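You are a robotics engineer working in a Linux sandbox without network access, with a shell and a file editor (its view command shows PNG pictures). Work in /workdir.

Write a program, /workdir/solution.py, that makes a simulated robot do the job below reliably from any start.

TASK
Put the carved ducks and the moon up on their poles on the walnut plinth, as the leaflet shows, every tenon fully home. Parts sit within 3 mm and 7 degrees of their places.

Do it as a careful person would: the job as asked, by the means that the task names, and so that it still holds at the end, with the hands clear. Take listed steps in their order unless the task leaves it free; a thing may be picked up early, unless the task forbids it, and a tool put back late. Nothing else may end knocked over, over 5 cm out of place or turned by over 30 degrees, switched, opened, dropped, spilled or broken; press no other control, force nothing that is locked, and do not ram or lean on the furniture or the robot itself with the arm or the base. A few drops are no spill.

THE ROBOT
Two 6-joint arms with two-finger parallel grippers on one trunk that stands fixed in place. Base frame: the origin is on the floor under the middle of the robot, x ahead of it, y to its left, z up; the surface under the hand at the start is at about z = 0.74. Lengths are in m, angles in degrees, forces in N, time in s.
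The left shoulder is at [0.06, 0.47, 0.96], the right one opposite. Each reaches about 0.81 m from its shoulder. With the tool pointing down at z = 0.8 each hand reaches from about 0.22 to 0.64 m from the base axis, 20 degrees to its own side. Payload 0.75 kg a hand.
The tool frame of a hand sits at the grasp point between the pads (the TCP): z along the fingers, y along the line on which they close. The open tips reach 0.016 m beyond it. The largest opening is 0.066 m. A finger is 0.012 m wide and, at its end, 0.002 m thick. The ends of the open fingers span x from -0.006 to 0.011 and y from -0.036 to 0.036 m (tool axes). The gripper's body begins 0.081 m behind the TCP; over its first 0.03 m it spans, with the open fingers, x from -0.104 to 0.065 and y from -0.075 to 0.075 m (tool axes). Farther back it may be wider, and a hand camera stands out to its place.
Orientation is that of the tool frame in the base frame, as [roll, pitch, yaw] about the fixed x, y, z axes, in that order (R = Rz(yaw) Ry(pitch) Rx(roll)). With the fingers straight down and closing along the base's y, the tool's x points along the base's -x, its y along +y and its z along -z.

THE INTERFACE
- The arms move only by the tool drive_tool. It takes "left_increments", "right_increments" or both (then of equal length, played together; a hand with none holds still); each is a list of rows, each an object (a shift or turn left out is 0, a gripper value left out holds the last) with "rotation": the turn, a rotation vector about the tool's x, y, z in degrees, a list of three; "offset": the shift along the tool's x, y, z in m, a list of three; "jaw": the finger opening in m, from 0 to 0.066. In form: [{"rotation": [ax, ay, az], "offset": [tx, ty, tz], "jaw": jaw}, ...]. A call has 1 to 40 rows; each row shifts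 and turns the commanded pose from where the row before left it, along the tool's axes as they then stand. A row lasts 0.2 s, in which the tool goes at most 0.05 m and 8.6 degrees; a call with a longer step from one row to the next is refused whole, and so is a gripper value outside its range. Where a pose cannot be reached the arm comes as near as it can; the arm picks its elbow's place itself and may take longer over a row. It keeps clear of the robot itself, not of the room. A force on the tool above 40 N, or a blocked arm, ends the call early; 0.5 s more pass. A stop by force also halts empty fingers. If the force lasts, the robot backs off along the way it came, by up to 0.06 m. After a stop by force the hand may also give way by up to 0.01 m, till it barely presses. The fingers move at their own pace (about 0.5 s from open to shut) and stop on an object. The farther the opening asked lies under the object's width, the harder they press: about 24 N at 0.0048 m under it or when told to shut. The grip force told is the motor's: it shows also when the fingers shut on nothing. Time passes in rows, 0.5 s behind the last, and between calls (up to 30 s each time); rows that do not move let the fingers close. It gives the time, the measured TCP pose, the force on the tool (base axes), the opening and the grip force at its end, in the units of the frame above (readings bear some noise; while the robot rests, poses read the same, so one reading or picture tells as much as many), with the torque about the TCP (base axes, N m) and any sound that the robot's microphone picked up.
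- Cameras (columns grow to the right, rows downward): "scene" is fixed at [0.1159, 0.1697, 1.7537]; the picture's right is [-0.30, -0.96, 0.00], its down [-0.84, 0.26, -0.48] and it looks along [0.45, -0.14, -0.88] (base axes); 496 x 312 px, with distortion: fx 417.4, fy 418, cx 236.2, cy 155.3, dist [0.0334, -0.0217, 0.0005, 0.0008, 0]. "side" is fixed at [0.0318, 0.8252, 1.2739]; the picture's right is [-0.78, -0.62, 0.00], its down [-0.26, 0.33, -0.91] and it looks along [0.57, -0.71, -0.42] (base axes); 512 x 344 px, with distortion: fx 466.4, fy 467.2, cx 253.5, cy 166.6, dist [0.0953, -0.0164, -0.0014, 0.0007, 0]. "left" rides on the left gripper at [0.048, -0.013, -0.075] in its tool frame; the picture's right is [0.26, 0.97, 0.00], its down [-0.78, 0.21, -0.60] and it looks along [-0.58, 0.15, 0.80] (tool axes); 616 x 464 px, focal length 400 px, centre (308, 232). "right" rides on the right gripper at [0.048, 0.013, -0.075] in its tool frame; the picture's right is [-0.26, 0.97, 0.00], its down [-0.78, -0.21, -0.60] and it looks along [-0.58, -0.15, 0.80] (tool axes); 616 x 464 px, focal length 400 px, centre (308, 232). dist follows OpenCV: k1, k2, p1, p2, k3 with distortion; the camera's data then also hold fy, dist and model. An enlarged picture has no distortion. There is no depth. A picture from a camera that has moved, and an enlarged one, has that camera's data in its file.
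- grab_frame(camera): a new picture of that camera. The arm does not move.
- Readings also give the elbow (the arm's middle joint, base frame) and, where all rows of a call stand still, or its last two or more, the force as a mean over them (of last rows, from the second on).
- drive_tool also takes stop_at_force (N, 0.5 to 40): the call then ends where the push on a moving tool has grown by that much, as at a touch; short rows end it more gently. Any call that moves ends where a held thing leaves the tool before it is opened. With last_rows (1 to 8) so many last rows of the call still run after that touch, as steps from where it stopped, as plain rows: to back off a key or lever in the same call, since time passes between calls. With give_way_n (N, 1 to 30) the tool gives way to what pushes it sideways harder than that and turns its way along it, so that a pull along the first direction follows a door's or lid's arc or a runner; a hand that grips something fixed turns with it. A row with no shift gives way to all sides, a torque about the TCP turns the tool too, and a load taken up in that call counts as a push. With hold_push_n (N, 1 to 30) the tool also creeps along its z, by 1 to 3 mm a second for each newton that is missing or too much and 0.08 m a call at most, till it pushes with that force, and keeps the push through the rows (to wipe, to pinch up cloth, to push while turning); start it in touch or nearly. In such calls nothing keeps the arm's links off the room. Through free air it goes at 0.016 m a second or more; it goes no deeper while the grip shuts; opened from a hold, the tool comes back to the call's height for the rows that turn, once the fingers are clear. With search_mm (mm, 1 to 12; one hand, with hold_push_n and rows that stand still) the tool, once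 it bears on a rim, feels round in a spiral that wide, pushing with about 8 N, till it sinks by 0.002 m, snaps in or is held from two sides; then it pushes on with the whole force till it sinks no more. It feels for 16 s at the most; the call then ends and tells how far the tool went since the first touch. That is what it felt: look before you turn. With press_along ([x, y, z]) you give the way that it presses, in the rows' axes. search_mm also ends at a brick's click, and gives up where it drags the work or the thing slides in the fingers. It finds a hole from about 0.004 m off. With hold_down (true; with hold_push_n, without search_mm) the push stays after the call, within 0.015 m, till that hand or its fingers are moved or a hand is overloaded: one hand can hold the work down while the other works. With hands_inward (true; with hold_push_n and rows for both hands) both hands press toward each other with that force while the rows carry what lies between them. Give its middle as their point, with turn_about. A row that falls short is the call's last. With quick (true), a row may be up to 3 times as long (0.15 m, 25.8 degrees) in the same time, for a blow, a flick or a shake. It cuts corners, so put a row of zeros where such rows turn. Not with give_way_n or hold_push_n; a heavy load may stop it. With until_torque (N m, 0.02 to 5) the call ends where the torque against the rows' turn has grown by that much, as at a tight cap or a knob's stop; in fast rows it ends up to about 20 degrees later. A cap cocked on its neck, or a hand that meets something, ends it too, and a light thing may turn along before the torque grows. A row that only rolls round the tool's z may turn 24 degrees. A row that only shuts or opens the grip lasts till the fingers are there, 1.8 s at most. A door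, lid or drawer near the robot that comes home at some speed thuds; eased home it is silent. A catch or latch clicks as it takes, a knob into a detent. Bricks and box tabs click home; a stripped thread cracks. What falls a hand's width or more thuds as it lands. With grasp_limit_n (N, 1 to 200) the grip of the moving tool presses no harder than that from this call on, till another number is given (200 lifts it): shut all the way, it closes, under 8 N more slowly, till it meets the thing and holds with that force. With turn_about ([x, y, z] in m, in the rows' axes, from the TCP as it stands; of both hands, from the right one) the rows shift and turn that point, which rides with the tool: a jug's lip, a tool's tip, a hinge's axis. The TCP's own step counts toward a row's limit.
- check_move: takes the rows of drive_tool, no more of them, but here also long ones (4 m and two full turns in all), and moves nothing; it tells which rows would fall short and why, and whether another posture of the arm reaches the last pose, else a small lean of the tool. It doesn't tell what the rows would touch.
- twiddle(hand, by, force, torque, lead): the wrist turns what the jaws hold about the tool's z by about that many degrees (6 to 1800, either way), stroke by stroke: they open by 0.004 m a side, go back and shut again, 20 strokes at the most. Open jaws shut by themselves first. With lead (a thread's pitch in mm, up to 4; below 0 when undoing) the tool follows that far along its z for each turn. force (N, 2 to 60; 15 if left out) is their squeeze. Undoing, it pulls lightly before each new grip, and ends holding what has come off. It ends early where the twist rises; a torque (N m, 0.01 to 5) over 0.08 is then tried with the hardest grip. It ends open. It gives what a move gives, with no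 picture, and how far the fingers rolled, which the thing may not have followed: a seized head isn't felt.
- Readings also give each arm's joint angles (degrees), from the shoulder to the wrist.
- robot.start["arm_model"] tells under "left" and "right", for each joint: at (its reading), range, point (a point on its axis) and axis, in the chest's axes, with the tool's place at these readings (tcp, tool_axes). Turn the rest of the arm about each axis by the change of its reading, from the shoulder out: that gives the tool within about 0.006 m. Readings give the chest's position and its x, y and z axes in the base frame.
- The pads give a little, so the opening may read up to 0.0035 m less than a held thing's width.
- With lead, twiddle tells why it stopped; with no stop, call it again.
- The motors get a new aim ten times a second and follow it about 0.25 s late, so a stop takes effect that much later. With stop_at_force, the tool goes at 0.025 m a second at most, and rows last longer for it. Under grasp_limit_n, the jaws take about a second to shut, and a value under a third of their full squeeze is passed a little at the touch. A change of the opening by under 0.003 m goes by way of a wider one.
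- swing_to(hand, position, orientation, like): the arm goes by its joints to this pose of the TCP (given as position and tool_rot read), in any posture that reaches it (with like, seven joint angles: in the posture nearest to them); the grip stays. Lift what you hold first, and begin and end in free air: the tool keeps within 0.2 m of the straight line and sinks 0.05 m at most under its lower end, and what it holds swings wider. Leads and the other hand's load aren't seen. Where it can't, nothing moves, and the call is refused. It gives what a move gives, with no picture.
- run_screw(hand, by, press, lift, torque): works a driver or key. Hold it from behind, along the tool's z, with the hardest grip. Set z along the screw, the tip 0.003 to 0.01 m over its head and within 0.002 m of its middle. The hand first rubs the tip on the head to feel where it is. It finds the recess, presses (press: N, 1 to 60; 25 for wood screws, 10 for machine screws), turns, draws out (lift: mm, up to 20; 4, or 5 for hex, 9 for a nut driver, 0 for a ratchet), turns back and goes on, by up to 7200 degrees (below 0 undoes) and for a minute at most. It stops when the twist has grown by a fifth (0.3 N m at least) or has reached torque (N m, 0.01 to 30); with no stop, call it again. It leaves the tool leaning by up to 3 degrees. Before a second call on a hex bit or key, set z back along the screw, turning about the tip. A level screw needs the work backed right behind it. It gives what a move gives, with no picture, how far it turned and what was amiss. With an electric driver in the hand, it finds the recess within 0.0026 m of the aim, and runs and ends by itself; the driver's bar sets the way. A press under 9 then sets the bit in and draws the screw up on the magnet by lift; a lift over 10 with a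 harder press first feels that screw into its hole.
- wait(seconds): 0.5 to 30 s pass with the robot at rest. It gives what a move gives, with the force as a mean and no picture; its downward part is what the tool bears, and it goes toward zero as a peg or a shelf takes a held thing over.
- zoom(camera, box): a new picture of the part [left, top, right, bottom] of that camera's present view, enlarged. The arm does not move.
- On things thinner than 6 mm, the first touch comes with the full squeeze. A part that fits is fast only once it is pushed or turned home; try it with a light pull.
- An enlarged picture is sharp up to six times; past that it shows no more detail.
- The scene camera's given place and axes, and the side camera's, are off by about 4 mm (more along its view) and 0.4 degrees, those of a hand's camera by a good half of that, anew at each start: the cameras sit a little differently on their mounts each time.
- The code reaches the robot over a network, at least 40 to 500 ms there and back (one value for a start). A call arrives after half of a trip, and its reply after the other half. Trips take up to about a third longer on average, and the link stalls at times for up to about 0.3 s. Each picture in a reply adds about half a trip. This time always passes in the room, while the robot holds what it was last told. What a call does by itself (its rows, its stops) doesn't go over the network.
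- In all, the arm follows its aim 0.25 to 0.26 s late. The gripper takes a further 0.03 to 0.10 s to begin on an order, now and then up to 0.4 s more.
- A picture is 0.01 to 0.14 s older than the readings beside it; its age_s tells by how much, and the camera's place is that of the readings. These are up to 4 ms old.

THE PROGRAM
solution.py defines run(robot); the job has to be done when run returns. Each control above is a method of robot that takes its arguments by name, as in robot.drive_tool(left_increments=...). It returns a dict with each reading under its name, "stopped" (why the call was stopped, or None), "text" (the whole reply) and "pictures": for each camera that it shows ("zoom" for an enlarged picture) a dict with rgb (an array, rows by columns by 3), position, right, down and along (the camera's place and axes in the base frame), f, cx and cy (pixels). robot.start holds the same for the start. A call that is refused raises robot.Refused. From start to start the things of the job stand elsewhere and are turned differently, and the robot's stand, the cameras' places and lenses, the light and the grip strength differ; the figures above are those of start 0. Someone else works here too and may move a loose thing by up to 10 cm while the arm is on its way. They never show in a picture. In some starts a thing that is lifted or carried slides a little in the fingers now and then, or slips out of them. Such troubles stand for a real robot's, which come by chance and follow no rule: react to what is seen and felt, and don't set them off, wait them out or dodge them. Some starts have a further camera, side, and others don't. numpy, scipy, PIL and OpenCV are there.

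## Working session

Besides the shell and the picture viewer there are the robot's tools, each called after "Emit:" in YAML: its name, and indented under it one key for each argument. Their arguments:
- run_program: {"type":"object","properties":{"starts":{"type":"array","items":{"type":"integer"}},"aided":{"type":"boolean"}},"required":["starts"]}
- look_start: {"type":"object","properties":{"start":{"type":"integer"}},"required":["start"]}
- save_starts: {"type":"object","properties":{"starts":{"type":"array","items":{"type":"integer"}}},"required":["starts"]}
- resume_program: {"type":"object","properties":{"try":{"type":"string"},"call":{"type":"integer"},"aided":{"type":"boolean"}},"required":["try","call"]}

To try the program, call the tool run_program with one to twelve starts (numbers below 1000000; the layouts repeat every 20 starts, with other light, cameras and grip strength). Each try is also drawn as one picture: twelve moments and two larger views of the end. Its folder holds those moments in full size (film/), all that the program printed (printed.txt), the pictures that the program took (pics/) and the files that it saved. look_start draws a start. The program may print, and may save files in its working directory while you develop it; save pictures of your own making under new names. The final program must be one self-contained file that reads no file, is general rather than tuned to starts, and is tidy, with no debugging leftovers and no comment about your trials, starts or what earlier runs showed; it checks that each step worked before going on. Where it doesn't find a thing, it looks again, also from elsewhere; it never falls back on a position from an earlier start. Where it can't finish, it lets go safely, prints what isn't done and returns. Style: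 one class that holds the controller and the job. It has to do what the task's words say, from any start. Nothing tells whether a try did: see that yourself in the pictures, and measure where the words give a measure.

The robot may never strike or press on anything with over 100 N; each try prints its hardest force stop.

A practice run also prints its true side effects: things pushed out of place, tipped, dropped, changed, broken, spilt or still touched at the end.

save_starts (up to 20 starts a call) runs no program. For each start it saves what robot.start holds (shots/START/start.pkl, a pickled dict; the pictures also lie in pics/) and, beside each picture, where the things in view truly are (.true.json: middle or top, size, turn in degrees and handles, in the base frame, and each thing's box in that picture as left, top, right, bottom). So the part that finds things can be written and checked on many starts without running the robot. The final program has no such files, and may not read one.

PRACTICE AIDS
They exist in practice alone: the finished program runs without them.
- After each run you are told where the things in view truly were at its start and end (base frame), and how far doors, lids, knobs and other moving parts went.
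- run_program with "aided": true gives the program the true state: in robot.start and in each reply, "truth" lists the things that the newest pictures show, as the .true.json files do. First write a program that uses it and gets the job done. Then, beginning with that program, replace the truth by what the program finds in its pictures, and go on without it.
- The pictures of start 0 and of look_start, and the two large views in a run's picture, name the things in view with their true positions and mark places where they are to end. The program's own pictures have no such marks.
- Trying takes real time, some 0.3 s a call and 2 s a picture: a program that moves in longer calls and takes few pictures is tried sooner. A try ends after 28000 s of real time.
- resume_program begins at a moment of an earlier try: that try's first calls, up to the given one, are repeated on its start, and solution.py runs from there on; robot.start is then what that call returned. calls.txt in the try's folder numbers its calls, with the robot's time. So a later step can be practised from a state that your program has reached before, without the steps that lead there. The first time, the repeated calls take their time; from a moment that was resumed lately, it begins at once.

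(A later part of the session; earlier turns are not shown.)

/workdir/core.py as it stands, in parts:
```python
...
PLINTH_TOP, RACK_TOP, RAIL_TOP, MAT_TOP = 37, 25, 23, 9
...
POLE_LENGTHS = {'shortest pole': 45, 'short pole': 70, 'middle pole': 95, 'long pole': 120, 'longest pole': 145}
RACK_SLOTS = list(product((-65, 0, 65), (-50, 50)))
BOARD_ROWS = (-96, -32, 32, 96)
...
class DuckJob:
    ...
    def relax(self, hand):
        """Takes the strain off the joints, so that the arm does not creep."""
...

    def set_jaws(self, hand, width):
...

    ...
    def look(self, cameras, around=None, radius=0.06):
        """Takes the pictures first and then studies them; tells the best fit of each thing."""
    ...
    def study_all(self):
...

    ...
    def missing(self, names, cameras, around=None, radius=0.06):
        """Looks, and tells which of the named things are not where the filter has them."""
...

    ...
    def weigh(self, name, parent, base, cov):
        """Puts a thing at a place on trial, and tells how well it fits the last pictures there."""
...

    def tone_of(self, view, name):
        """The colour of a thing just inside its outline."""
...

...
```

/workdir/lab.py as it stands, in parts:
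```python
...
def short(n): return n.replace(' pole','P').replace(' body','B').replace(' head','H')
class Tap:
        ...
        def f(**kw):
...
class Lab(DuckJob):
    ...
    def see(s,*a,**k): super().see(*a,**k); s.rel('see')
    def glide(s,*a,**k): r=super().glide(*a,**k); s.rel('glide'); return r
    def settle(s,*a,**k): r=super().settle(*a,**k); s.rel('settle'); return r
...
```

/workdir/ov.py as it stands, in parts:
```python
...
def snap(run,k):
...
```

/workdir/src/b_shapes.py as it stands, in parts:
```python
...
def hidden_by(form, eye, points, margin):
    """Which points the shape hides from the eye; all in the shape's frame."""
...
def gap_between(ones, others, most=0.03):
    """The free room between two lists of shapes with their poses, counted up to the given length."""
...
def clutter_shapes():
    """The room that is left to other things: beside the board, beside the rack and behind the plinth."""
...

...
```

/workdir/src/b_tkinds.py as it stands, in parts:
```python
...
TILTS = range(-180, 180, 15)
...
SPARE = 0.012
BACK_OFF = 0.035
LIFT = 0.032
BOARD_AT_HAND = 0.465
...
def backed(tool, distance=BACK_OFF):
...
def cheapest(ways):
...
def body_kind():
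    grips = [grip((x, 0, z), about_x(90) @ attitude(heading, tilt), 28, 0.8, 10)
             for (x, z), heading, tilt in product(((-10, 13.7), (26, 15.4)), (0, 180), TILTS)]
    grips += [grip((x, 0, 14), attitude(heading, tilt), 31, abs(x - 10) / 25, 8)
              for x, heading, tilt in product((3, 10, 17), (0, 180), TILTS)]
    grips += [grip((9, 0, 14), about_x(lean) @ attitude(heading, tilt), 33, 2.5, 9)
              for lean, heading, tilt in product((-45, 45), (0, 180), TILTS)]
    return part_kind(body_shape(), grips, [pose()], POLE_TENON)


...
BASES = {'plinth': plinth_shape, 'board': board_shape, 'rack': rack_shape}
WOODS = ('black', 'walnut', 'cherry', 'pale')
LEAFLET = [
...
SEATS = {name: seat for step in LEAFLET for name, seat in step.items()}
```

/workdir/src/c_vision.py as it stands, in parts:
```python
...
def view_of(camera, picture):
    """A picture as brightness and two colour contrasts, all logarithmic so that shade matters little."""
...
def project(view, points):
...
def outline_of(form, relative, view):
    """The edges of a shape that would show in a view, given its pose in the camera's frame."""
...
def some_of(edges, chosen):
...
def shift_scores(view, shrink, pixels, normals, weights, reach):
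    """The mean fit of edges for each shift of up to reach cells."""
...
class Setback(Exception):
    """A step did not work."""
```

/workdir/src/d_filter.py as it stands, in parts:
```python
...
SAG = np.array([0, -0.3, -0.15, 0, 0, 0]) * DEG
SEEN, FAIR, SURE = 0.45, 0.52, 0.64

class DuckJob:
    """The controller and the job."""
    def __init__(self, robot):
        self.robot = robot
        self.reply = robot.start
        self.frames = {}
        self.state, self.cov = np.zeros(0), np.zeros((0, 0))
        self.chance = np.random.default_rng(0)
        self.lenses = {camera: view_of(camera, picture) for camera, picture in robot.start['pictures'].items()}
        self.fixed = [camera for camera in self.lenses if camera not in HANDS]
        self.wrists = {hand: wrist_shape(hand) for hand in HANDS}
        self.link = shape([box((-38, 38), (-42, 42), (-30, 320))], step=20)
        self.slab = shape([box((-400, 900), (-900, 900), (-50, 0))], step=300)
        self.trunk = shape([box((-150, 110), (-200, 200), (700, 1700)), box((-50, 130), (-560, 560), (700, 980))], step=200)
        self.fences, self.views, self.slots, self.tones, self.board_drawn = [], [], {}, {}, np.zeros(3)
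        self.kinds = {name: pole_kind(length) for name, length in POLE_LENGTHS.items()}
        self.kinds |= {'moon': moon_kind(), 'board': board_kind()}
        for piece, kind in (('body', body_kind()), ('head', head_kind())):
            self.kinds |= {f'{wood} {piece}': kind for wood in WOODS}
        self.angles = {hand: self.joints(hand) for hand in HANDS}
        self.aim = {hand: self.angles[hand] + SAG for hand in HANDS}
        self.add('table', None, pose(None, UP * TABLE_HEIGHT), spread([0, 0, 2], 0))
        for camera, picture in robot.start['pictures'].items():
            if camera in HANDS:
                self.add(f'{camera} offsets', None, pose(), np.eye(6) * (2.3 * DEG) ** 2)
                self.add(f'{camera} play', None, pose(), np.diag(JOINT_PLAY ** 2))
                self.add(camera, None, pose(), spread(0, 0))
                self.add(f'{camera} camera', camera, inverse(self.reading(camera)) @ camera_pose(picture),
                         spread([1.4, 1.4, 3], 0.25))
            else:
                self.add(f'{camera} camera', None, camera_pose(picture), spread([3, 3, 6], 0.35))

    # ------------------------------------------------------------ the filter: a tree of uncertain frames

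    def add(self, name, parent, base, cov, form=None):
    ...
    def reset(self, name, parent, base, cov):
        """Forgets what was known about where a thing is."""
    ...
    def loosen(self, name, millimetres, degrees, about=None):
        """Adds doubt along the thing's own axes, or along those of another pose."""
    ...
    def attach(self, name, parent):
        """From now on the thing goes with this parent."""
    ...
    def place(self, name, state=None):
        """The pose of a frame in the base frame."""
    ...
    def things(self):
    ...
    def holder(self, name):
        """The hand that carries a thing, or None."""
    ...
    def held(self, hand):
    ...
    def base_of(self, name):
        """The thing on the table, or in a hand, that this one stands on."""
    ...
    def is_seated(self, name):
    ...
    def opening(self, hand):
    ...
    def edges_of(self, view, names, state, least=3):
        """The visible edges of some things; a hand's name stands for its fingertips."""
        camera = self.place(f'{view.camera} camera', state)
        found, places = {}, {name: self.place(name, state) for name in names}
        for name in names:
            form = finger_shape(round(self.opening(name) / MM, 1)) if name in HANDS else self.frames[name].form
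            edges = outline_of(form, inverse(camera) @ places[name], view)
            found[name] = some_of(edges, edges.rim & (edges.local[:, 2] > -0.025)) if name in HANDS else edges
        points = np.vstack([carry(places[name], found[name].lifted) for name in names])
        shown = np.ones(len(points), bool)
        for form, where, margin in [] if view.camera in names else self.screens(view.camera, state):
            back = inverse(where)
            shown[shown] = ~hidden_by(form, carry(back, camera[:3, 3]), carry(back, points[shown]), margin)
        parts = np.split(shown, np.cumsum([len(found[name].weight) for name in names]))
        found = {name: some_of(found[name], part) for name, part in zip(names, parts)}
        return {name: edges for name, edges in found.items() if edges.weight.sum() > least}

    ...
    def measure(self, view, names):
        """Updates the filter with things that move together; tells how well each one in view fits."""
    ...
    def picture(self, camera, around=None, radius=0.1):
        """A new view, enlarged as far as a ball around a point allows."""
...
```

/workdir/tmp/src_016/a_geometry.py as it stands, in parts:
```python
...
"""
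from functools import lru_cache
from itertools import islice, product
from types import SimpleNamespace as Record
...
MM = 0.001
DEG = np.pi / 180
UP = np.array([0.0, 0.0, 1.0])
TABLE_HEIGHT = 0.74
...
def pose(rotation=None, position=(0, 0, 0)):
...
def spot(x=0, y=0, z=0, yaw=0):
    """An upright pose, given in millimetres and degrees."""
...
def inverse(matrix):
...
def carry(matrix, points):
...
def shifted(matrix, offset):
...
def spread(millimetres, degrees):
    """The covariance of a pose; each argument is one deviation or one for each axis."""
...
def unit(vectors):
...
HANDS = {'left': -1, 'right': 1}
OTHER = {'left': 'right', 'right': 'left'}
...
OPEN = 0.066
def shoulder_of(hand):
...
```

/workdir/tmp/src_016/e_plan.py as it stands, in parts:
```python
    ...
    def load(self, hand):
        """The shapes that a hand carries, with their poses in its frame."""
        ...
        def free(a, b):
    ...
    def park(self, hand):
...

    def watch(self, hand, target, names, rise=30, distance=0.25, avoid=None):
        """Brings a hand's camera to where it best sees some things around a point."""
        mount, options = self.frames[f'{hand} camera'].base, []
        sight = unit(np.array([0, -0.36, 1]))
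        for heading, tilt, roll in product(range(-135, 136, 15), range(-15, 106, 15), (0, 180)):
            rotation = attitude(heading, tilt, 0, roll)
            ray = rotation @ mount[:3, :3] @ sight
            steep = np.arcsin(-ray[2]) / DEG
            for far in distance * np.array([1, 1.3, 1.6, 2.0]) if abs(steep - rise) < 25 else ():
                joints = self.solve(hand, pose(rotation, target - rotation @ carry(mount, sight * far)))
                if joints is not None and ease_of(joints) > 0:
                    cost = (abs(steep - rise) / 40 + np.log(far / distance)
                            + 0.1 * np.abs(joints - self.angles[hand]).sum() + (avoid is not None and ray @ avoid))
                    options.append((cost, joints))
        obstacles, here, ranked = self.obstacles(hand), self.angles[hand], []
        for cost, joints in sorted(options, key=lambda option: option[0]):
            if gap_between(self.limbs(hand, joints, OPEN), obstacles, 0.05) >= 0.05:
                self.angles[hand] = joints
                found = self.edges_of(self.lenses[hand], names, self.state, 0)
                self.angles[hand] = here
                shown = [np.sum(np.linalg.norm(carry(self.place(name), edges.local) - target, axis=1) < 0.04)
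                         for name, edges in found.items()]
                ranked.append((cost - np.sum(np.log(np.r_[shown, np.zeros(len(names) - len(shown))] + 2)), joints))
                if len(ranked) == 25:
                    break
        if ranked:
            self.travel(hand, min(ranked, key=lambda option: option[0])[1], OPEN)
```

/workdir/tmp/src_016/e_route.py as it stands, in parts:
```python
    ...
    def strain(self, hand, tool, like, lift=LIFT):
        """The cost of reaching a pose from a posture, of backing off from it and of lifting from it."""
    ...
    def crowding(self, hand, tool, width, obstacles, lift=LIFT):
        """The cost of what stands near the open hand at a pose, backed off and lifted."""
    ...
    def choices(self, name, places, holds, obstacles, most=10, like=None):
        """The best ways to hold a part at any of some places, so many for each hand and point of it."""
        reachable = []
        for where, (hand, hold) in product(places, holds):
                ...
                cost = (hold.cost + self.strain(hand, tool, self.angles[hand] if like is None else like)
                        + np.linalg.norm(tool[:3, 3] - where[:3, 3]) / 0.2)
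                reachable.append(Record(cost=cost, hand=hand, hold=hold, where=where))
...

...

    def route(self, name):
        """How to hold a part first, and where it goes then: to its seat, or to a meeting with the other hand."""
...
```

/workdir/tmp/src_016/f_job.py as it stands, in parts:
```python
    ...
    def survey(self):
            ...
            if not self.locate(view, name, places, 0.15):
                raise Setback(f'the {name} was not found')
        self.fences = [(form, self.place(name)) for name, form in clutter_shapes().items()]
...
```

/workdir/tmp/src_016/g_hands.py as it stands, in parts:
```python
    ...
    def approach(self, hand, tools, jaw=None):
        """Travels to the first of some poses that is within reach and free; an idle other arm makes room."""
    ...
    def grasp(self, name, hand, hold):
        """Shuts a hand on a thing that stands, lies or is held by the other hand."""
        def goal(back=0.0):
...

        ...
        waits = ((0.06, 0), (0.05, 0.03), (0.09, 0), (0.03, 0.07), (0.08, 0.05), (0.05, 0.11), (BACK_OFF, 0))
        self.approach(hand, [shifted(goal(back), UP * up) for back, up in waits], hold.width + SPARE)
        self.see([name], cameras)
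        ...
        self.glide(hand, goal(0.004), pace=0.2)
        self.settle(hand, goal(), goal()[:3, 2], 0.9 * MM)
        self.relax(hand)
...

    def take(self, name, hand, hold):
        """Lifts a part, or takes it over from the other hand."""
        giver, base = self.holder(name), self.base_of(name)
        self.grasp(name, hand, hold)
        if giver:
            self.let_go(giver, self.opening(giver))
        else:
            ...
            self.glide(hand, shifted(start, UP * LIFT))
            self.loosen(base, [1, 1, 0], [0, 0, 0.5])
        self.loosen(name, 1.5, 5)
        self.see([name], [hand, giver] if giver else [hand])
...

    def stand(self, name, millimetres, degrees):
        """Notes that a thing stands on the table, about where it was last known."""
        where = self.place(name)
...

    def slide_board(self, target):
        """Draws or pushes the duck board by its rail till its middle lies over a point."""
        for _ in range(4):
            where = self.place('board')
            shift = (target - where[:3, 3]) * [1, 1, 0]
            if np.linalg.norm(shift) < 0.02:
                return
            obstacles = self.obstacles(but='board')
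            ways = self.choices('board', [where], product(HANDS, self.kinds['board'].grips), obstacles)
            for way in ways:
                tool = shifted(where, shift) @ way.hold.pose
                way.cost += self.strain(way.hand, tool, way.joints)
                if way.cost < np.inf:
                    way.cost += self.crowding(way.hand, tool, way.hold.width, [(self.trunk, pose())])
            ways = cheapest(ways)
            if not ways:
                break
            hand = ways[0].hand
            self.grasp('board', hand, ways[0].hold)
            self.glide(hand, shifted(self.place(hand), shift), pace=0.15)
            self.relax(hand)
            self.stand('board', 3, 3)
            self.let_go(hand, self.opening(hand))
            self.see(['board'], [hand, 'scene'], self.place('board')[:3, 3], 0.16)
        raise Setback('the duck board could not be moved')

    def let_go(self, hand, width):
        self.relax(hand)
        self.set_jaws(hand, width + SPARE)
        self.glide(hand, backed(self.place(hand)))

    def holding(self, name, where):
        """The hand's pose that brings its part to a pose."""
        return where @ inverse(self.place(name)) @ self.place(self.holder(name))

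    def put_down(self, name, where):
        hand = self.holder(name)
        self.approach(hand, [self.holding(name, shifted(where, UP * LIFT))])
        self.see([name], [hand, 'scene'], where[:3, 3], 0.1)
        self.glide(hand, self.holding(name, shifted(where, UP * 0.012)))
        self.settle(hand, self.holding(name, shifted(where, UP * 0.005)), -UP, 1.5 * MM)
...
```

```bash
cd /workdir && cat > tmp/ed.py <<'E'
def sub(p,a,b,n=1):
    s=open(p).read(); assert s.count(a)>=1,(p,a); open(p,'w').write(s.replace(a,b) if n==0 else s.replace(a,b,n))
def between(p,a,b,new):
    s=open(p).read(); i=s.index(a); k=s.index(b,i) if b else len(s); open(p,'w').write(s[:i]+new+s[k:])
E
cp tmp/ed.py ed.py; rm src/f_job.py
cat > src/f_search.py <<'E'
    # ------------------------------------------------------------ searching

    def sweep(self, view, name, places, stride):
        """The given poses, each shifted level by up to half a stride to where it fits the view, best first."""
        camera, form, ranked = self.place(f'{view.camera} camera'), self.frames[name].form, []
        if view.camera == 'scene' and name in self.tones:
            unlike = (((view.tones - self.tones[name]) / [0.55, 0.17, 0.25]) ** 2).sum(2)
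            view.maps, view.focus = {}, cv2.dilate(np.exp(-unlike / 2).astype(np.float32), np.ones((9, 9)))
        for where in places:
            relative = inverse(camera) @ where
            edges = outline_of(form, relative, view)
            edges = some_of(edges, ~hidden_by(form, inverse(relative)[:3, 3], edges.lifted, 0))
            if edges.weight.sum() < 3:
                continue
            edges = some_of(edges, slice(None, None, len(edges.weight) // 130 + 1))
            middle = edges.points.mean(0)
            shrink = int(np.clip(form.radius * view.f / middle[2] / 22, 1, 4))
            reach = min(int(0.55 * stride * view.f / middle[2] / shrink / 8 + 1) * 8, 72)
            scores = shift_scores(view, shrink, edges.pixels, edges.normal, edges.weight, reach)
            cell = np.array(np.unravel_index(scores.argmax(), scores.shape)[::-1]) - reach
            ray = camera[:3, :3] @ (middle / middle[2] + np.r_[cell * shrink / view.f, 0])
            old = carry(camera, middle)
            new = camera[:3, 3] + ray * (old[2] - camera[2, 3]) / ray[2]
            ranked.append((scores.max() * min(len(edges.weight) / 60, 1), shifted(where, new - old)))
        view.maps, view.focus = {}, None
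        return [where for _, where in sorted(ranked, key=lambda entry: -entry[0])]

    def leads_around(self, camera, name, centre):
        """Closer views of the likeliest places near a point, each with some poses in which the thing may lie there."""
        form, eye, large = self.frames[name].form, self.place(f'{camera} camera')[:3, 3], name in BASES
        stride, across = (0.15, 3) if large else (0.12, 1)
        lies = [spot(z=TABLE_HEIGHT / MM, yaw=yaw) @ rest
                for yaw, rest in (product(range(-132, -47, 6), [pose()]) if large
                                  else product(range(0, 360, 15), self.kinds[name].rests))]
        cells = [np.r_[centre[:2] + np.array(cell) * stride, 0] for cell in product((-1, 0, 1), range(-across, across + 1))]
        view = self.picture(camera, np.r_[centre[:2], TABLE_HEIGHT], (across + 0.3) * stride)
        others = [other for other in self.things() if other != name and not self.holder(other)]
        taken, fresh = [self.middle(other) for other in others if (other in BASES) == large], []
        for where in self.sweep(view, name, [shifted(lie, cell) for lie, cell in product(lies, cells)], stride):
            middle = carry(where, form.centre)
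            if all(np.linalg.norm(np.cross(other - middle, unit(eye - middle))) > 0.35 * form.radius
                   for other in taken + fresh):
                fresh.append(middle)
        under = [] if large else [(self.frames[other].form, self.place(other)) for other in others]
        for middle in fresh[:4]:
            view, way = self.picture(camera, middle, form.radius + 0.01), (eye - middle) / (eye - middle)[2]
            for where in self.sweep(view, name, [shifted(lie, middle * [1, 1, 0]) for lie in lies], form.radius)[:4]:
                while under and gap_between([(form, where)], under, MM) < -0.5 * MM:
                    where = shifted(where, way * MM)
                yield view, 'table', where

    def leads(self, name):
        """Views with poses to try for a thing: its known places, then ever farther around and from elsewhere."""
        frame, last = self.frames[name], self.middle(name)
        known = [(frame.parent, self.place(name))] if last[2] < AWAY / 2 else []
        known += [(parent, self.place(parent) @ base) for parent, base in (self.slots.get(name), SEATS.get(name))
                  if parent != frame.parent] if name in self.slots else []
        last = last if known else np.array([0.55, 0.1, TABLE_HEIGHT])
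        for camera, (parent, where) in product(self.fixed, known):
            yield self.picture(camera, carry(where, frame.form.centre), frame.form.radius + 0.02), parent, where
        yield from self.leads_around('scene', name, last)
        for hand in sorted(HANDS, key=lambda hand: HANDS[hand] * last[1]):
            if not self.held(hand) and self.watch(hand, last, [name], 60, 0.3):
                self.look([hand])
                yield from [(self.picture(hand, last, frame.form.radius + 0.03), *place) for place in known[:1]]
                yield from self.leads_around(hand, name, last)
                self.park(hand)
        tiles = [np.array(tile) for tile in product((0.38, 0.68), (-0.42, -0.1, 0.22, 0.54), [TABLE_HEIGHT])]
        for tile in sorted(tiles, key=lambda tile: np.linalg.norm(tile - last)):
            yield from self.leads_around('scene', name, tile)

    def suppose(self, name, parent, where):
        """Notes a thing at a pose, with the doubt that suits the way it stands there."""
        self.reset(name, parent, inverse(self.place(parent)) @ where, spread(0.3, 0.5))
        if name in BASES:
            self.stand(name, 8, 4)
        elif parent == 'table':
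            self.loosen(name, [4, 4, 2], [8, 8, 6], pose(None, self.middle(name)))

    def find(self, name):
        """Finds out anew where a thing is that no hand holds; tells whether it was found."""
        frame, best = self.frames[name], Record(share=FAIR, parent=None)
        for view, parent, where in self.leads(name):
            before = frame.parent, frame.base, self.state.copy(), self.cov.copy()
            self.suppose(name, parent, where)
            share = self.measure(view, [name]).get(name, 0)
            if share > best.share:
                best = Record(share=share, parent=parent, where=self.place(name))
            frame.parent, frame.base, self.state, self.cov = before
            if best.share > CLEAR:
                break
        if best.parent:
            self.suppose(name, best.parent, best.where)
            self.look(self.fixed, self.middle(name), frame.form.radius + 0.02)
            if self.is_seated(name):
                self.check_home(name)
        return best.parent is not None

    def stand(self, name, millimetres, degrees):
        """Notes that a thing stands on the table, about where it was last known."""
        where = self.place(name)
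        level = spot(*where[:2, 3] / MM, 0, np.arctan2(where[1, 0], where[0, 0]) / DEG)
        self.reset(name, 'table', level, spread([millimetres, millimetres, 0.2], [0.1, 0.1, degrees]))

    # ------------------------------------------------------------ the survey

    def deal(self, names, parent, slots, costs, cov):
        """Gives each part the slot that suits it."""
        for row, column in zip(*linear_sum_assignment(costs)):
            self.reset(names[row], parent, slots[column], cov)
            self.slots[names[row]] = parent, slots[column]

    def sort_rack(self):
        """Tells the poles and the moon apart by their outlines."""
        names, slots = [*POLE_LENGTHS, 'moon'], [spot(*slot, RACK_TOP) for slot in RACK_SLOTS]
        cov, costs = spread([0.4, 0.4, 0.1], [0.4, 0.4, 1]), []
        self.see(['rack'], self.fixed, carry(self.place('rack'), UP * 0.06), 0.15)
        for name in names:
            costs.append([-self.weigh(name, 'rack', slot, cov) for slot in slots])
            self.reset(name, 'table', spot(z=AWAY / MM), cov)
        self.deal(names, 'rack', slots, costs, cov)
        self.note_tones(names)

    def sort_board(self):
        """Tells the woods of bodies and heads apart by their colours."""
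        self.see(['board'], self.fixed, self.middle('board'), 0.15)
        for piece, x, z, cov in (('body', -44.8, MAT_TOP, spread([1, 1, 0.1], [0.3, 0.3, 1.5])),
                                 ('head', 50, RAIL_TOP, spread([0.4, 0.4, 0.1], [0.6, 0.6, 1.5]))):
            names, slots = [f'{wood} {piece}' for wood in WOODS], [spot(x, row, z) for row in BOARD_ROWS]
            self.deal(names, 'board', slots, -np.eye(len(names)), cov)
            self.note_tones(names)
            tones = np.array([self.tones[name] for name in names])
            costs = [((tones - tones.mean(0) - tone) ** 2).sum(1) for tone in WOODS.values()]
            self.deal(names, 'board', slots, costs, cov)
            self.note_tones(names)

    def note_tones(self, names):
        self.study_all()
        self.tones |= {name: self.tone_of(self.views[self.fixed.index('scene')], name) for name in names}

    def survey(self):
        """Finds plinth, rack and board, and on them the parts."""
        for name in self.things():
            self.reset(name, 'table', spot(z=AWAY / MM), spread(0, 0))
        for hand in HANDS:
            self.measure(self.picture(hand), [hand])
            self.park(hand)
        for name in BASES:
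            if not self.find(name):
                raise Setback(f'the {name} was not found')
        self.fences = [(form, self.place(name)) for name, form in clutter_shapes().items()]
        self.sort_rack()
        self.sort_board()
        self.look(self.fixed, self.middle('plinth'), 0.15)
        for hand, name in (('left', 'rack'), ('right', 'board')):
            self.watch(hand, carry(self.place(name), UP * 0.04), [name, 'plinth'], 55, 0.3)
            self.see([name], [hand])

E
cat > src/h_job.py <<'E'
    # ------------------------------------------------------------ the job

    def withdraw(self, hand):
        """Brings a hand clear of everything and parks it."""
        name = self.held(hand)
        with suppress(Setback):
            if name in BASES:
                self.stand(name, 3, 3)
                self.let_go(hand)
            elif name and gap_between([(self.frames[name].form, self.place(name))], self.obstacles(hand)) < 0.005:
                self.glide(hand, shifted(self.place(hand), UP * LIFT))
        for way in (self.place(hand)[:3, 2] * -BACK_OFF, UP * 0.06, UP * 0.06):
            with suppress(Setback):
                return self.park(hand)
            with suppress(Setback):
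                self.glide(hand, shifted(self.place(hand), way))

    def recover(self, name, afresh):
        """After a setback, frees the hands and finds out anew where a thing is, and all that it needs."""
        for hand in sorted(HANDS, key=lambda hand: self.held(hand) is not None):
            self.withdraw(hand)
        hand = self.holder(name)
        if hand and (afresh or self.missing([name], [hand])):
            self.lay_aside(name)
        needed = [name] if name in SEATS else []
        while needed and needed[0] in SEATS:
            needed.insert(0, SEATS[needed[0]][0])
        for other in [*BASES, *needed[1:]]:
            if not self.holder(other) and not self.find(other):
                print(f'The {other} was not found.')

    def persist(self, step, name, tries=7):
        """Does a step; after a setback it recovers and tries again, a little differently each time."""
        for tried in range(tries):
            self.whim = min(tried, 3) * 0.5
            try:
                if tried and step != self.survey:
                    self.recover(name, tried % 3 == 0)
                return step(*[name] * (name in SEATS))
            except (Setback, self.robot.Refused, np.linalg.LinAlgError) as setback:
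                print(f'Setback: {setback}.')
        raise Setback(f'all tries with the {name} failed')

    def undone(self):
        return [name for name in SEATS if not self.is_seated(name) or self.base_of(name) != 'plinth']

    def review(self):
        """Looks the finished work over from the front."""
        middle = carry(self.place('plinth'), UP * 0.11)
        self.park('right')
        self.watch('left', middle, list(SEATS), 25, 0.35)
        doubtful = self.missing(list(SEATS), ['left', *self.fixed], middle, 0.17)
        self.park('left')
        for name in doubtful:
            if not self.find(name):
                print(f'The {name} could not be seen on its seat.')

    def return_board(self):
        self.slide_board(self.place('board')[:3, 3] - 0.9 * self.board_drawn)

    def work(self):
        try:
            self.persist(self.survey, 'plinth', 3)
            for _ in range(3):
                for name in self.undone():
                    self.persist(self.install, name)
                self.persist(self.return_board, 'board', 2)
                self.persist(self.review, 'plinth', 2)
                if not self.undone():
                    break
        except Setback as setback:
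            print(f'Stopping: {setback}.')
        for hand in HANDS:
            self.withdraw(hand)
            if self.held(hand):
                with suppress(Setback):
                    self.lay_aside(self.held(hand))
        print(f'Not done: {", ".join(self.undone())}.' if self.undone() else 'All parts are home.')


def run(robot):
    DuckJob(robot).work()
E
python3 - <<'E'
from ed import *
p='src/g_hands.py'
between(p,"    def stand(",None,'''    def slide_board(self, target):
        """Draws or pushes the duck board by its rail toward a point, as far as the way is free."""
        form, fellows = self.frames['board'].form, [(self.frames[name].form, self.place(name)) for name in ('plinth', 'rack')]
        for _ in range(4):
            where = self.place('board')
            shift = (target - where[:3, 3]) * [1, 1, 0]
            while np.linalg.norm(shift) > 0.02 and gap_between([(form, shifted(where, shift))], fellows) < 0.002:
                shift *= 0.8
            if np.linalg.norm(shift) <= 0.02:
                return
            ways = self.choices('board', [where], product(HANDS, self.kinds['board'].grips), self.obstacles(but='board'))
            for way in ways:
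                tool = shifted(where, shift) @ way.hold.pose
                way.cost += self.strain(way.hand, tool, way.joints)
                if way.cost < np.inf:
                    way.cost += self.crowding(way.hand, tool, way.hold.width, [(self.trunk, pose())])
            if not cheapest(ways):
                return
            way = cheapest(ways)[0]
            self.grasp('board', way.hand, way.hold)
            where = self.place('board')
            self.glide(way.hand, shifted(self.place(way.hand), shift), pace=0.15)
            self.stand('board', 3, 3)
            self.board_drawn += (self.place('board') - where)[:3, 3]
            self.let_go(way.hand)
            self.see(['board'], [way.hand, 'scene'], self.middle('board'), 0.16)

    def let_go(self, hand, width=0):
        self.relax(hand)
        self.set_jaws(hand, min(max(width, self.opening(hand)) + SPARE, OPEN))
        self.glide(hand, backed(self.place(hand)))

    def holding(self, name, where):
        """The hand's pose that brings its part to a pose."""
        return where @ inverse(self.place(name)) @ self.place(self.holder(name))

    def lay_aside(self, name):
        """Lets a held part go on a free spot of the table, as low as its grip allows."""
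        hand, kind, obstacles = self.holder(name), self.kinds[name], self.obstacles(but=name)
        for height in (1, 8, 16, 30, 50):
            places = [spot(360, y, TABLE_HEIGHT / MM + height, yaw) @ rest @ twin
                      for y, yaw, rest, twin in product((60, 140, 220), range(0, 360, 30), kind.rests, kind.twins)]
            ways = self.choices(name, places, [(hand, self.grip_on(name))], obstacles, 1)
            if ways:
                self.approach(hand, [self.holding(name, shifted(ways[0].where, UP * LIFT))])
                self.glide(hand, self.holding(name, ways[0].where), pace=0.15)
                self.suppose(name, 'table', shifted(ways[0].where, -UP * height * MM))
                self.let_go(hand)
                return self.withdraw(hand)
        raise Setback(f'the {name} cannot be laid down')

    def jostle(self, name):
        """Notes that a thing may have been pushed, and with it all that it stands on."""
        if self.is_seated(name):
            self.loosen(name, [0.1, 0.1, 0], [0.4, 0.4, 0.7])
            self.jostle(self.frames[name].parent)
        else:
            self.loosen(self.base_of(name), [0.8, 0.8, 0], [0, 0, 0.4])

    def check_home(self, name):
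        """Tells by the last pictures whether a part is fully home; if not, it counts as loose."""
        (support, seat), cov = SEATS[name], spread([0.15, 0.15, 1.2], [0.5, 0.5, 1])
        bases = [seat @ spot(z=height) for height in range(0, 15, 2)]
        self.reset(name, support, max(bases, key=lambda base: self.weigh(name, support, base, cov)), cov)
        share = max(self.measure(view, [name]).get(name, 0) for view in self.views)
        if share < FAIR or (inverse(self.place(support) @ seat) @ self.place(name))[2, 3] > 0.9 * MM:
            self.attach(name, 'table')
            return False
        self.reset(name, support, seat, spread([0.15, 0.15, 0.1], [0.4, 0.4, 1]))
        self.study_all()
        return True

    def mount(self, name, twin):
        """Lines a held part up over its seat, lowers it home and lets it go."""
        hand, (support, seat) = self.holder(name), SEATS[name]
        joint, other = self.kinds[name].joint, OTHER[hand]

        def over(height, short=0.0):
            """A tenon that bears on the rim skids away from the shoulder, so it is aimed a little short."""
            where = self.place(support) @ seat @ pose(None, UP * height) @ twin
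            return shifted(self.holding(name, where), unit((shoulder_of(hand) - where[:3, 3]) * [1, 1, 0]) * short)

        def miss():
            return (inverse(self.place(support) @ seat) @ self.place(name) @ inverse(twin))[:3, 3]

        def check(*more):
            self.see([name, support], [other, hand, *more], carry(self.place(support) @ seat, UP * 0.012), 0.05)

        def sinks(aim, below, steps):
            for _ in range(steps):
                self.glide(hand, aim(), 0.003, pace=0.1)
                if miss()[2] < below:
                    return True
            return False

        self.approach(hand, [over(LIFT + up) for up in (0.01, 0.02, 0)])
        self.watch(other, carry(self.place(support) @ seat, UP * 0.015), [support, name], 25)
        self.see([name, support], [other, hand])
        for _ in range(5):
            self.glide(hand, over(joint + 0.009))
            self.settle(hand, over(joint + 0.0055), -UP, 2 * MM)
            check(*self.fixed)
            self.settle(hand, over(joint + 0.0035, MM), -UP, MM)
            entered = sinks(lambda: over(min(miss()[2], joint) - 0.003, 0.3 * MM), joint - 0.004, 6)
            self.jostle(support)
            if entered:
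                sinks(lambda: over(-MM), 1.5 * MM, 3)
                check()
                if miss()[2] < joint / 2 and np.linalg.norm(miss()[:2]) < 2.5 * MM:
                    break
            self.glide(hand, shifted(self.place(hand), UP * (joint + 0.009 - miss()[2])))
            check()
        else:
            raise Setback(f'the {name} did not go into its seat')
        self.reset(name, support, seat, spread([0.15, 0.15, 1.2], [0.5, 0.5, 1]))
        self.jostle(support)
        self.let_go(hand)
        self.look([other, hand, *self.fixed], self.middle(name), self.frames[name].form.radius + 0.02)
        if not self.check_home(name):
            raise Setback(f'the {name} is not fully home')

    def install(self, name):
        """Brings a part from wherever it is to its seat."""
        if self.base_of(name) == 'board':
            self.slide_board(np.r_[BOARD_AT_HAND, self.place('board')[1:3, 3]])
        for _ in range(8):
            if self.is_seated(name):
                return
            way = self.route(name)
            if not self.holder(name):
                self.take(name, way.start.hand, way.start.hold)
            elif way.taker:
                self.approach(way.start.hand, [self.holding(name, way.where)])
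                self.take(name, way.taker.hand, way.taker.hold)
            else:
                self.mount(name, inverse(self.place(SEATS[name][0]) @ SEATS[name][1]) @ way.where)
        raise Setback(f'the {name} never came to a grip that suits its seat')

''')
sub(p,"self.let_go(giver, self.opening(giver))","self.let_go(giver)")
sub(p,"""            self.loosen(base, [1, 1, 0], [0, 0, 0.5])
""","""            self.jostle(under)
""")
sub(p,"giver, base = self.holder(name), self.base_of(name)","giver, under = self.holder(name), self.frames[name].parent")
sub(p,"""        else:
            self.loosen(self.base_of(name), [0.8""","""        elif name != 'table':
            self.loosen(self.base_of(name), [0.8""")
sub(p,"""        self.approach(hand, [shifted(goal(back), UP * up) for back, up in waits], hold.width + SPARE)""","""        self.approach(hand, [shifted(goal(back), UP * up) for back, up in waits], min(hold.width + SPARE, OPEN))""")
sub(p,"goal()[:3, 2], 0.9 * MM)","goal()[:3, 2], 0.8 * MM)")
p='src/e_route.py'
between(p,"    def route(","        else:\n            starts",'''    def grip_on(self, name):
        """The grip in which a part is held now."""
        hand = self.holder(name)
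        return Record(pose=inverse(self.place(name)) @ self.place(hand), width=self.opening(hand) + MM,
                      point=None, cost=0, fits=True)

    def route(self, name):
        """How to hold a part first, and where it goes then: to its seat, or to a meeting with the other hand."""
        kind, holder, (support, seat) = self.kinds[name], self.holder(name), SEATS[name]
        obstacles, holds = self.obstacles(but=name), list(product(HANDS, kind.grips))
        seats = [self.place(support) @ seat @ twin for twin in kind.twins]
        if holder:
            starts = [Record(cost=0, hand=holder, hold=self.grip_on(name), joints=self.angles[holder])]
''')
sub(p,"+ np.linalg.norm(tool[:3, 3] - where[:3, 3]) / 0.2)","+ np.linalg.norm(tool[:3, 3] - where[:3, 3]) / 0.2 + self.whim * self.chance.random())")
p='src/e_plan.py'
sub(p,", avoid=None):","):"); sub(p,"+ (avoid is not None and ray @ avoid))","+ self.whim * self.chance.random())")
sub(p,"""sees some things around a point.""","""sees some things around a point; tells whether it could.""")
sub(p,"""key=lambda option: option[0])[1], OPEN)
""","""key=lambda option: option[0])[1], OPEN)
        return bool(ranked)
""")
p='src/d_filter.py'
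sub(p,"SEEN, FAIR, SURE = 0.45, 0.52, 0.64","SEEN, FAIR, SURE, CLEAR = 0.45, 0.52, 0.64, 0.72\nAWAY = 9.0")
sub(p,"""spread([3, 3, 6], 0.35))
""","""spread([3, 3, 6], 0.35))
        for name in (*BASES, *SEATS):
            self.add(name, 'table', spot(z=AWAY / MM), spread(0, 0), BASES[name]() if name in BASES else self.kinds[name].form)
""")
sub(p,"self.chance = np.random.default_rng(0)","self.chance, self.whim = np.random.default_rng(0), 0")
p='src/b_tkinds.py'
sub(p,"WOODS = ('black', 'walnut', 'cherry', 'pale')","WOODS = {'black': (-0.6, -0.3, -0.3), 'walnut': (-0.3, 0.1, 0), 'cherry': (0.15, 0.45, 0.4), 'pale': (0.7, -0.25, -0.1)}")
sub(p,"product((-45, 45), (0, 180), TILTS)","product((-67, -45, -23, 23, 45, 67), (0, 180), TILTS)")
p='src/a_geometry.py'
sub(p,"from functools import lru_cache\nfrom itertools import islice, product","from contextlib import suppress\nfrom functools import lru_cache\nfrom itertools import product")
E
./mk.sh; python3 -c "import core"; cat > rs.py <<'E'
"restore a filter snapshot offline"
import pickle,ov
from lab import *
from show import rdir
class Off(DuckJob):
    tw=Lab.tw; sd=Lab.sd
_J={}
def restore(run,k,which='after'):
    d=ov.snap(run,k); S=d[which]
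    if not _J: _J[0]=Off(Record(start=pickle.load(open('/workdir/shots/0/start.pkl','rb')))); _J[1]={n:f.form for n,f in _J[0].frames.items()}
    j=copy.copy(_J[0]); forms=_J[1]; j.slots={}; j.tones={}
    j.frames={n:Record(parent=p,base=b,at=at,form=forms.get(n)) for n,(p,b,at) in S['frames'].items()}
    j.state,j.cov,j.reply,j.angles,j.aim=S['state'].copy(),S['cov'].copy(),S['reply'],S['angles'],S['aim']
    return j,view(run,k)
def view(run,k):
    d=ov.snap(run,k); v=view_of(d['camera'],d['pic']); v.pic=d['pic']; return v
def rect(j,v,n,z,xs,ys,s=10):
    X,Y=np.meshgrid(np.arange(*xs,1/s),np.arange(*ys,1/s)); P=np.stack([X,Y,X*0+z],-1)*MM
    uv=project(v,carry(inverse(j.place(v.camera+' camera'))@j.place(n),P)).astype(np.float32)
    return cv2.remap(v.pic['rgb'],uv,None,cv2.INTER_CUBIC)
E
head -16 runs/016_start2/notes.txt | cut -c1-220
```

```text
[1] measure 0 left {'left': 0.9}
[3] measure 1 right {'right': 0.9}
[6] measure 3 scene {'plinth': 0.88}
[7] measure 4 scene {'board': 0.83}
[8] measure 5 scene {'rack': 0.76}
[9] pic 6 scene f1092 0.3s plinth:87 board:79
[10] pic 7 scene f1128 2.2s plinth:88 board:83 blackB:78 paleB:84 cherryB:81 walnutB:85 paleH:73 cherryH:78 walnutH:78 blackH:77
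[11] pic 8 scene f1067 1.8s plinth:85 rack:74 shortestP:69 middleP:75 shortP:72 longP:77 longestP:75 moon:73
[12] pic 9 side f1488 4.0s plinth:86 board:87 rack:85 shortestP:84 middleP:81 moon:85 blackB:84 paleB:84 cherryB:80 walnutB:82 paleH:74 cherryH:78 walnutH:78 blackH:77
[13] pic 10 side f1777 1.2s plinth:86 board:85 blackB:83 paleB:84 cherryB:80 walnutB:82 paleH:74 cherryH:80 walnutH:80 blackH:78
[14] pic 11 side f1260 1.3s plinth:85 board:87 rack:83 shortestP:83 middleP:82 shortP:79 longP:83 longestP:83 moon:75 walnutB:78
[18] pic 12 left f400 2.1s plinth:71 board:73 rack:71 shortestP:67 middleP:66 shortP:68 longP:69 longestP:68 moon:80 walnutB:79 blackH:73
[22] pic 13 right f400 3.3s plinth:59 board:80 paleB:87 cherryB:88 walnutB:89 cherryH:77 walnutH:75 blackH:76
[22] checkpoint survey
[22] route long pole 8.6s cost 1.2 left (0, 0, np.float64(43.333333333333336)) [-0.   -0.5  -0.87]
[22] grasp long pole left
```

```bash
cd /workdir && ls && wc -l src/*.py && cat mk.sh
```

```text
__pycache__
b2.py
bundle.py
core.py
dbg.py
dev.py
dry.py
ed.py
eng.py
fing.py
fing2.py
grip.py
grip6.py
jerr.py
kin.py
lab.py
mk.sh
mont.py
ov.py
params.json
pics
plan1.py
plot.py
rect.py
rs.py
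runs
sand.py
shapes.py
shots
show.py
solution.py
src
start0
t1.py
t10.py
t2.py
t3.py
t4.py
t5.py
t6.py
t7.py
t8.py
t9.py
tmp
views.py
  151 src/a_geometry.py
  192 src/b_shapes.py
  105 src/b_tkinds.py
   98 src/c_vision.py
  299 src/d_filter.py
  150 src/e_motion.py
  108 src/e_plan.py
  129 src/e_route.py
  158 src/f_search.py
  193 src/g_hands.py
   82 src/h_job.py
 1665 total
#!/bin/bash
cd /workdir; cat src/[a-z]_*.py > core.py
```

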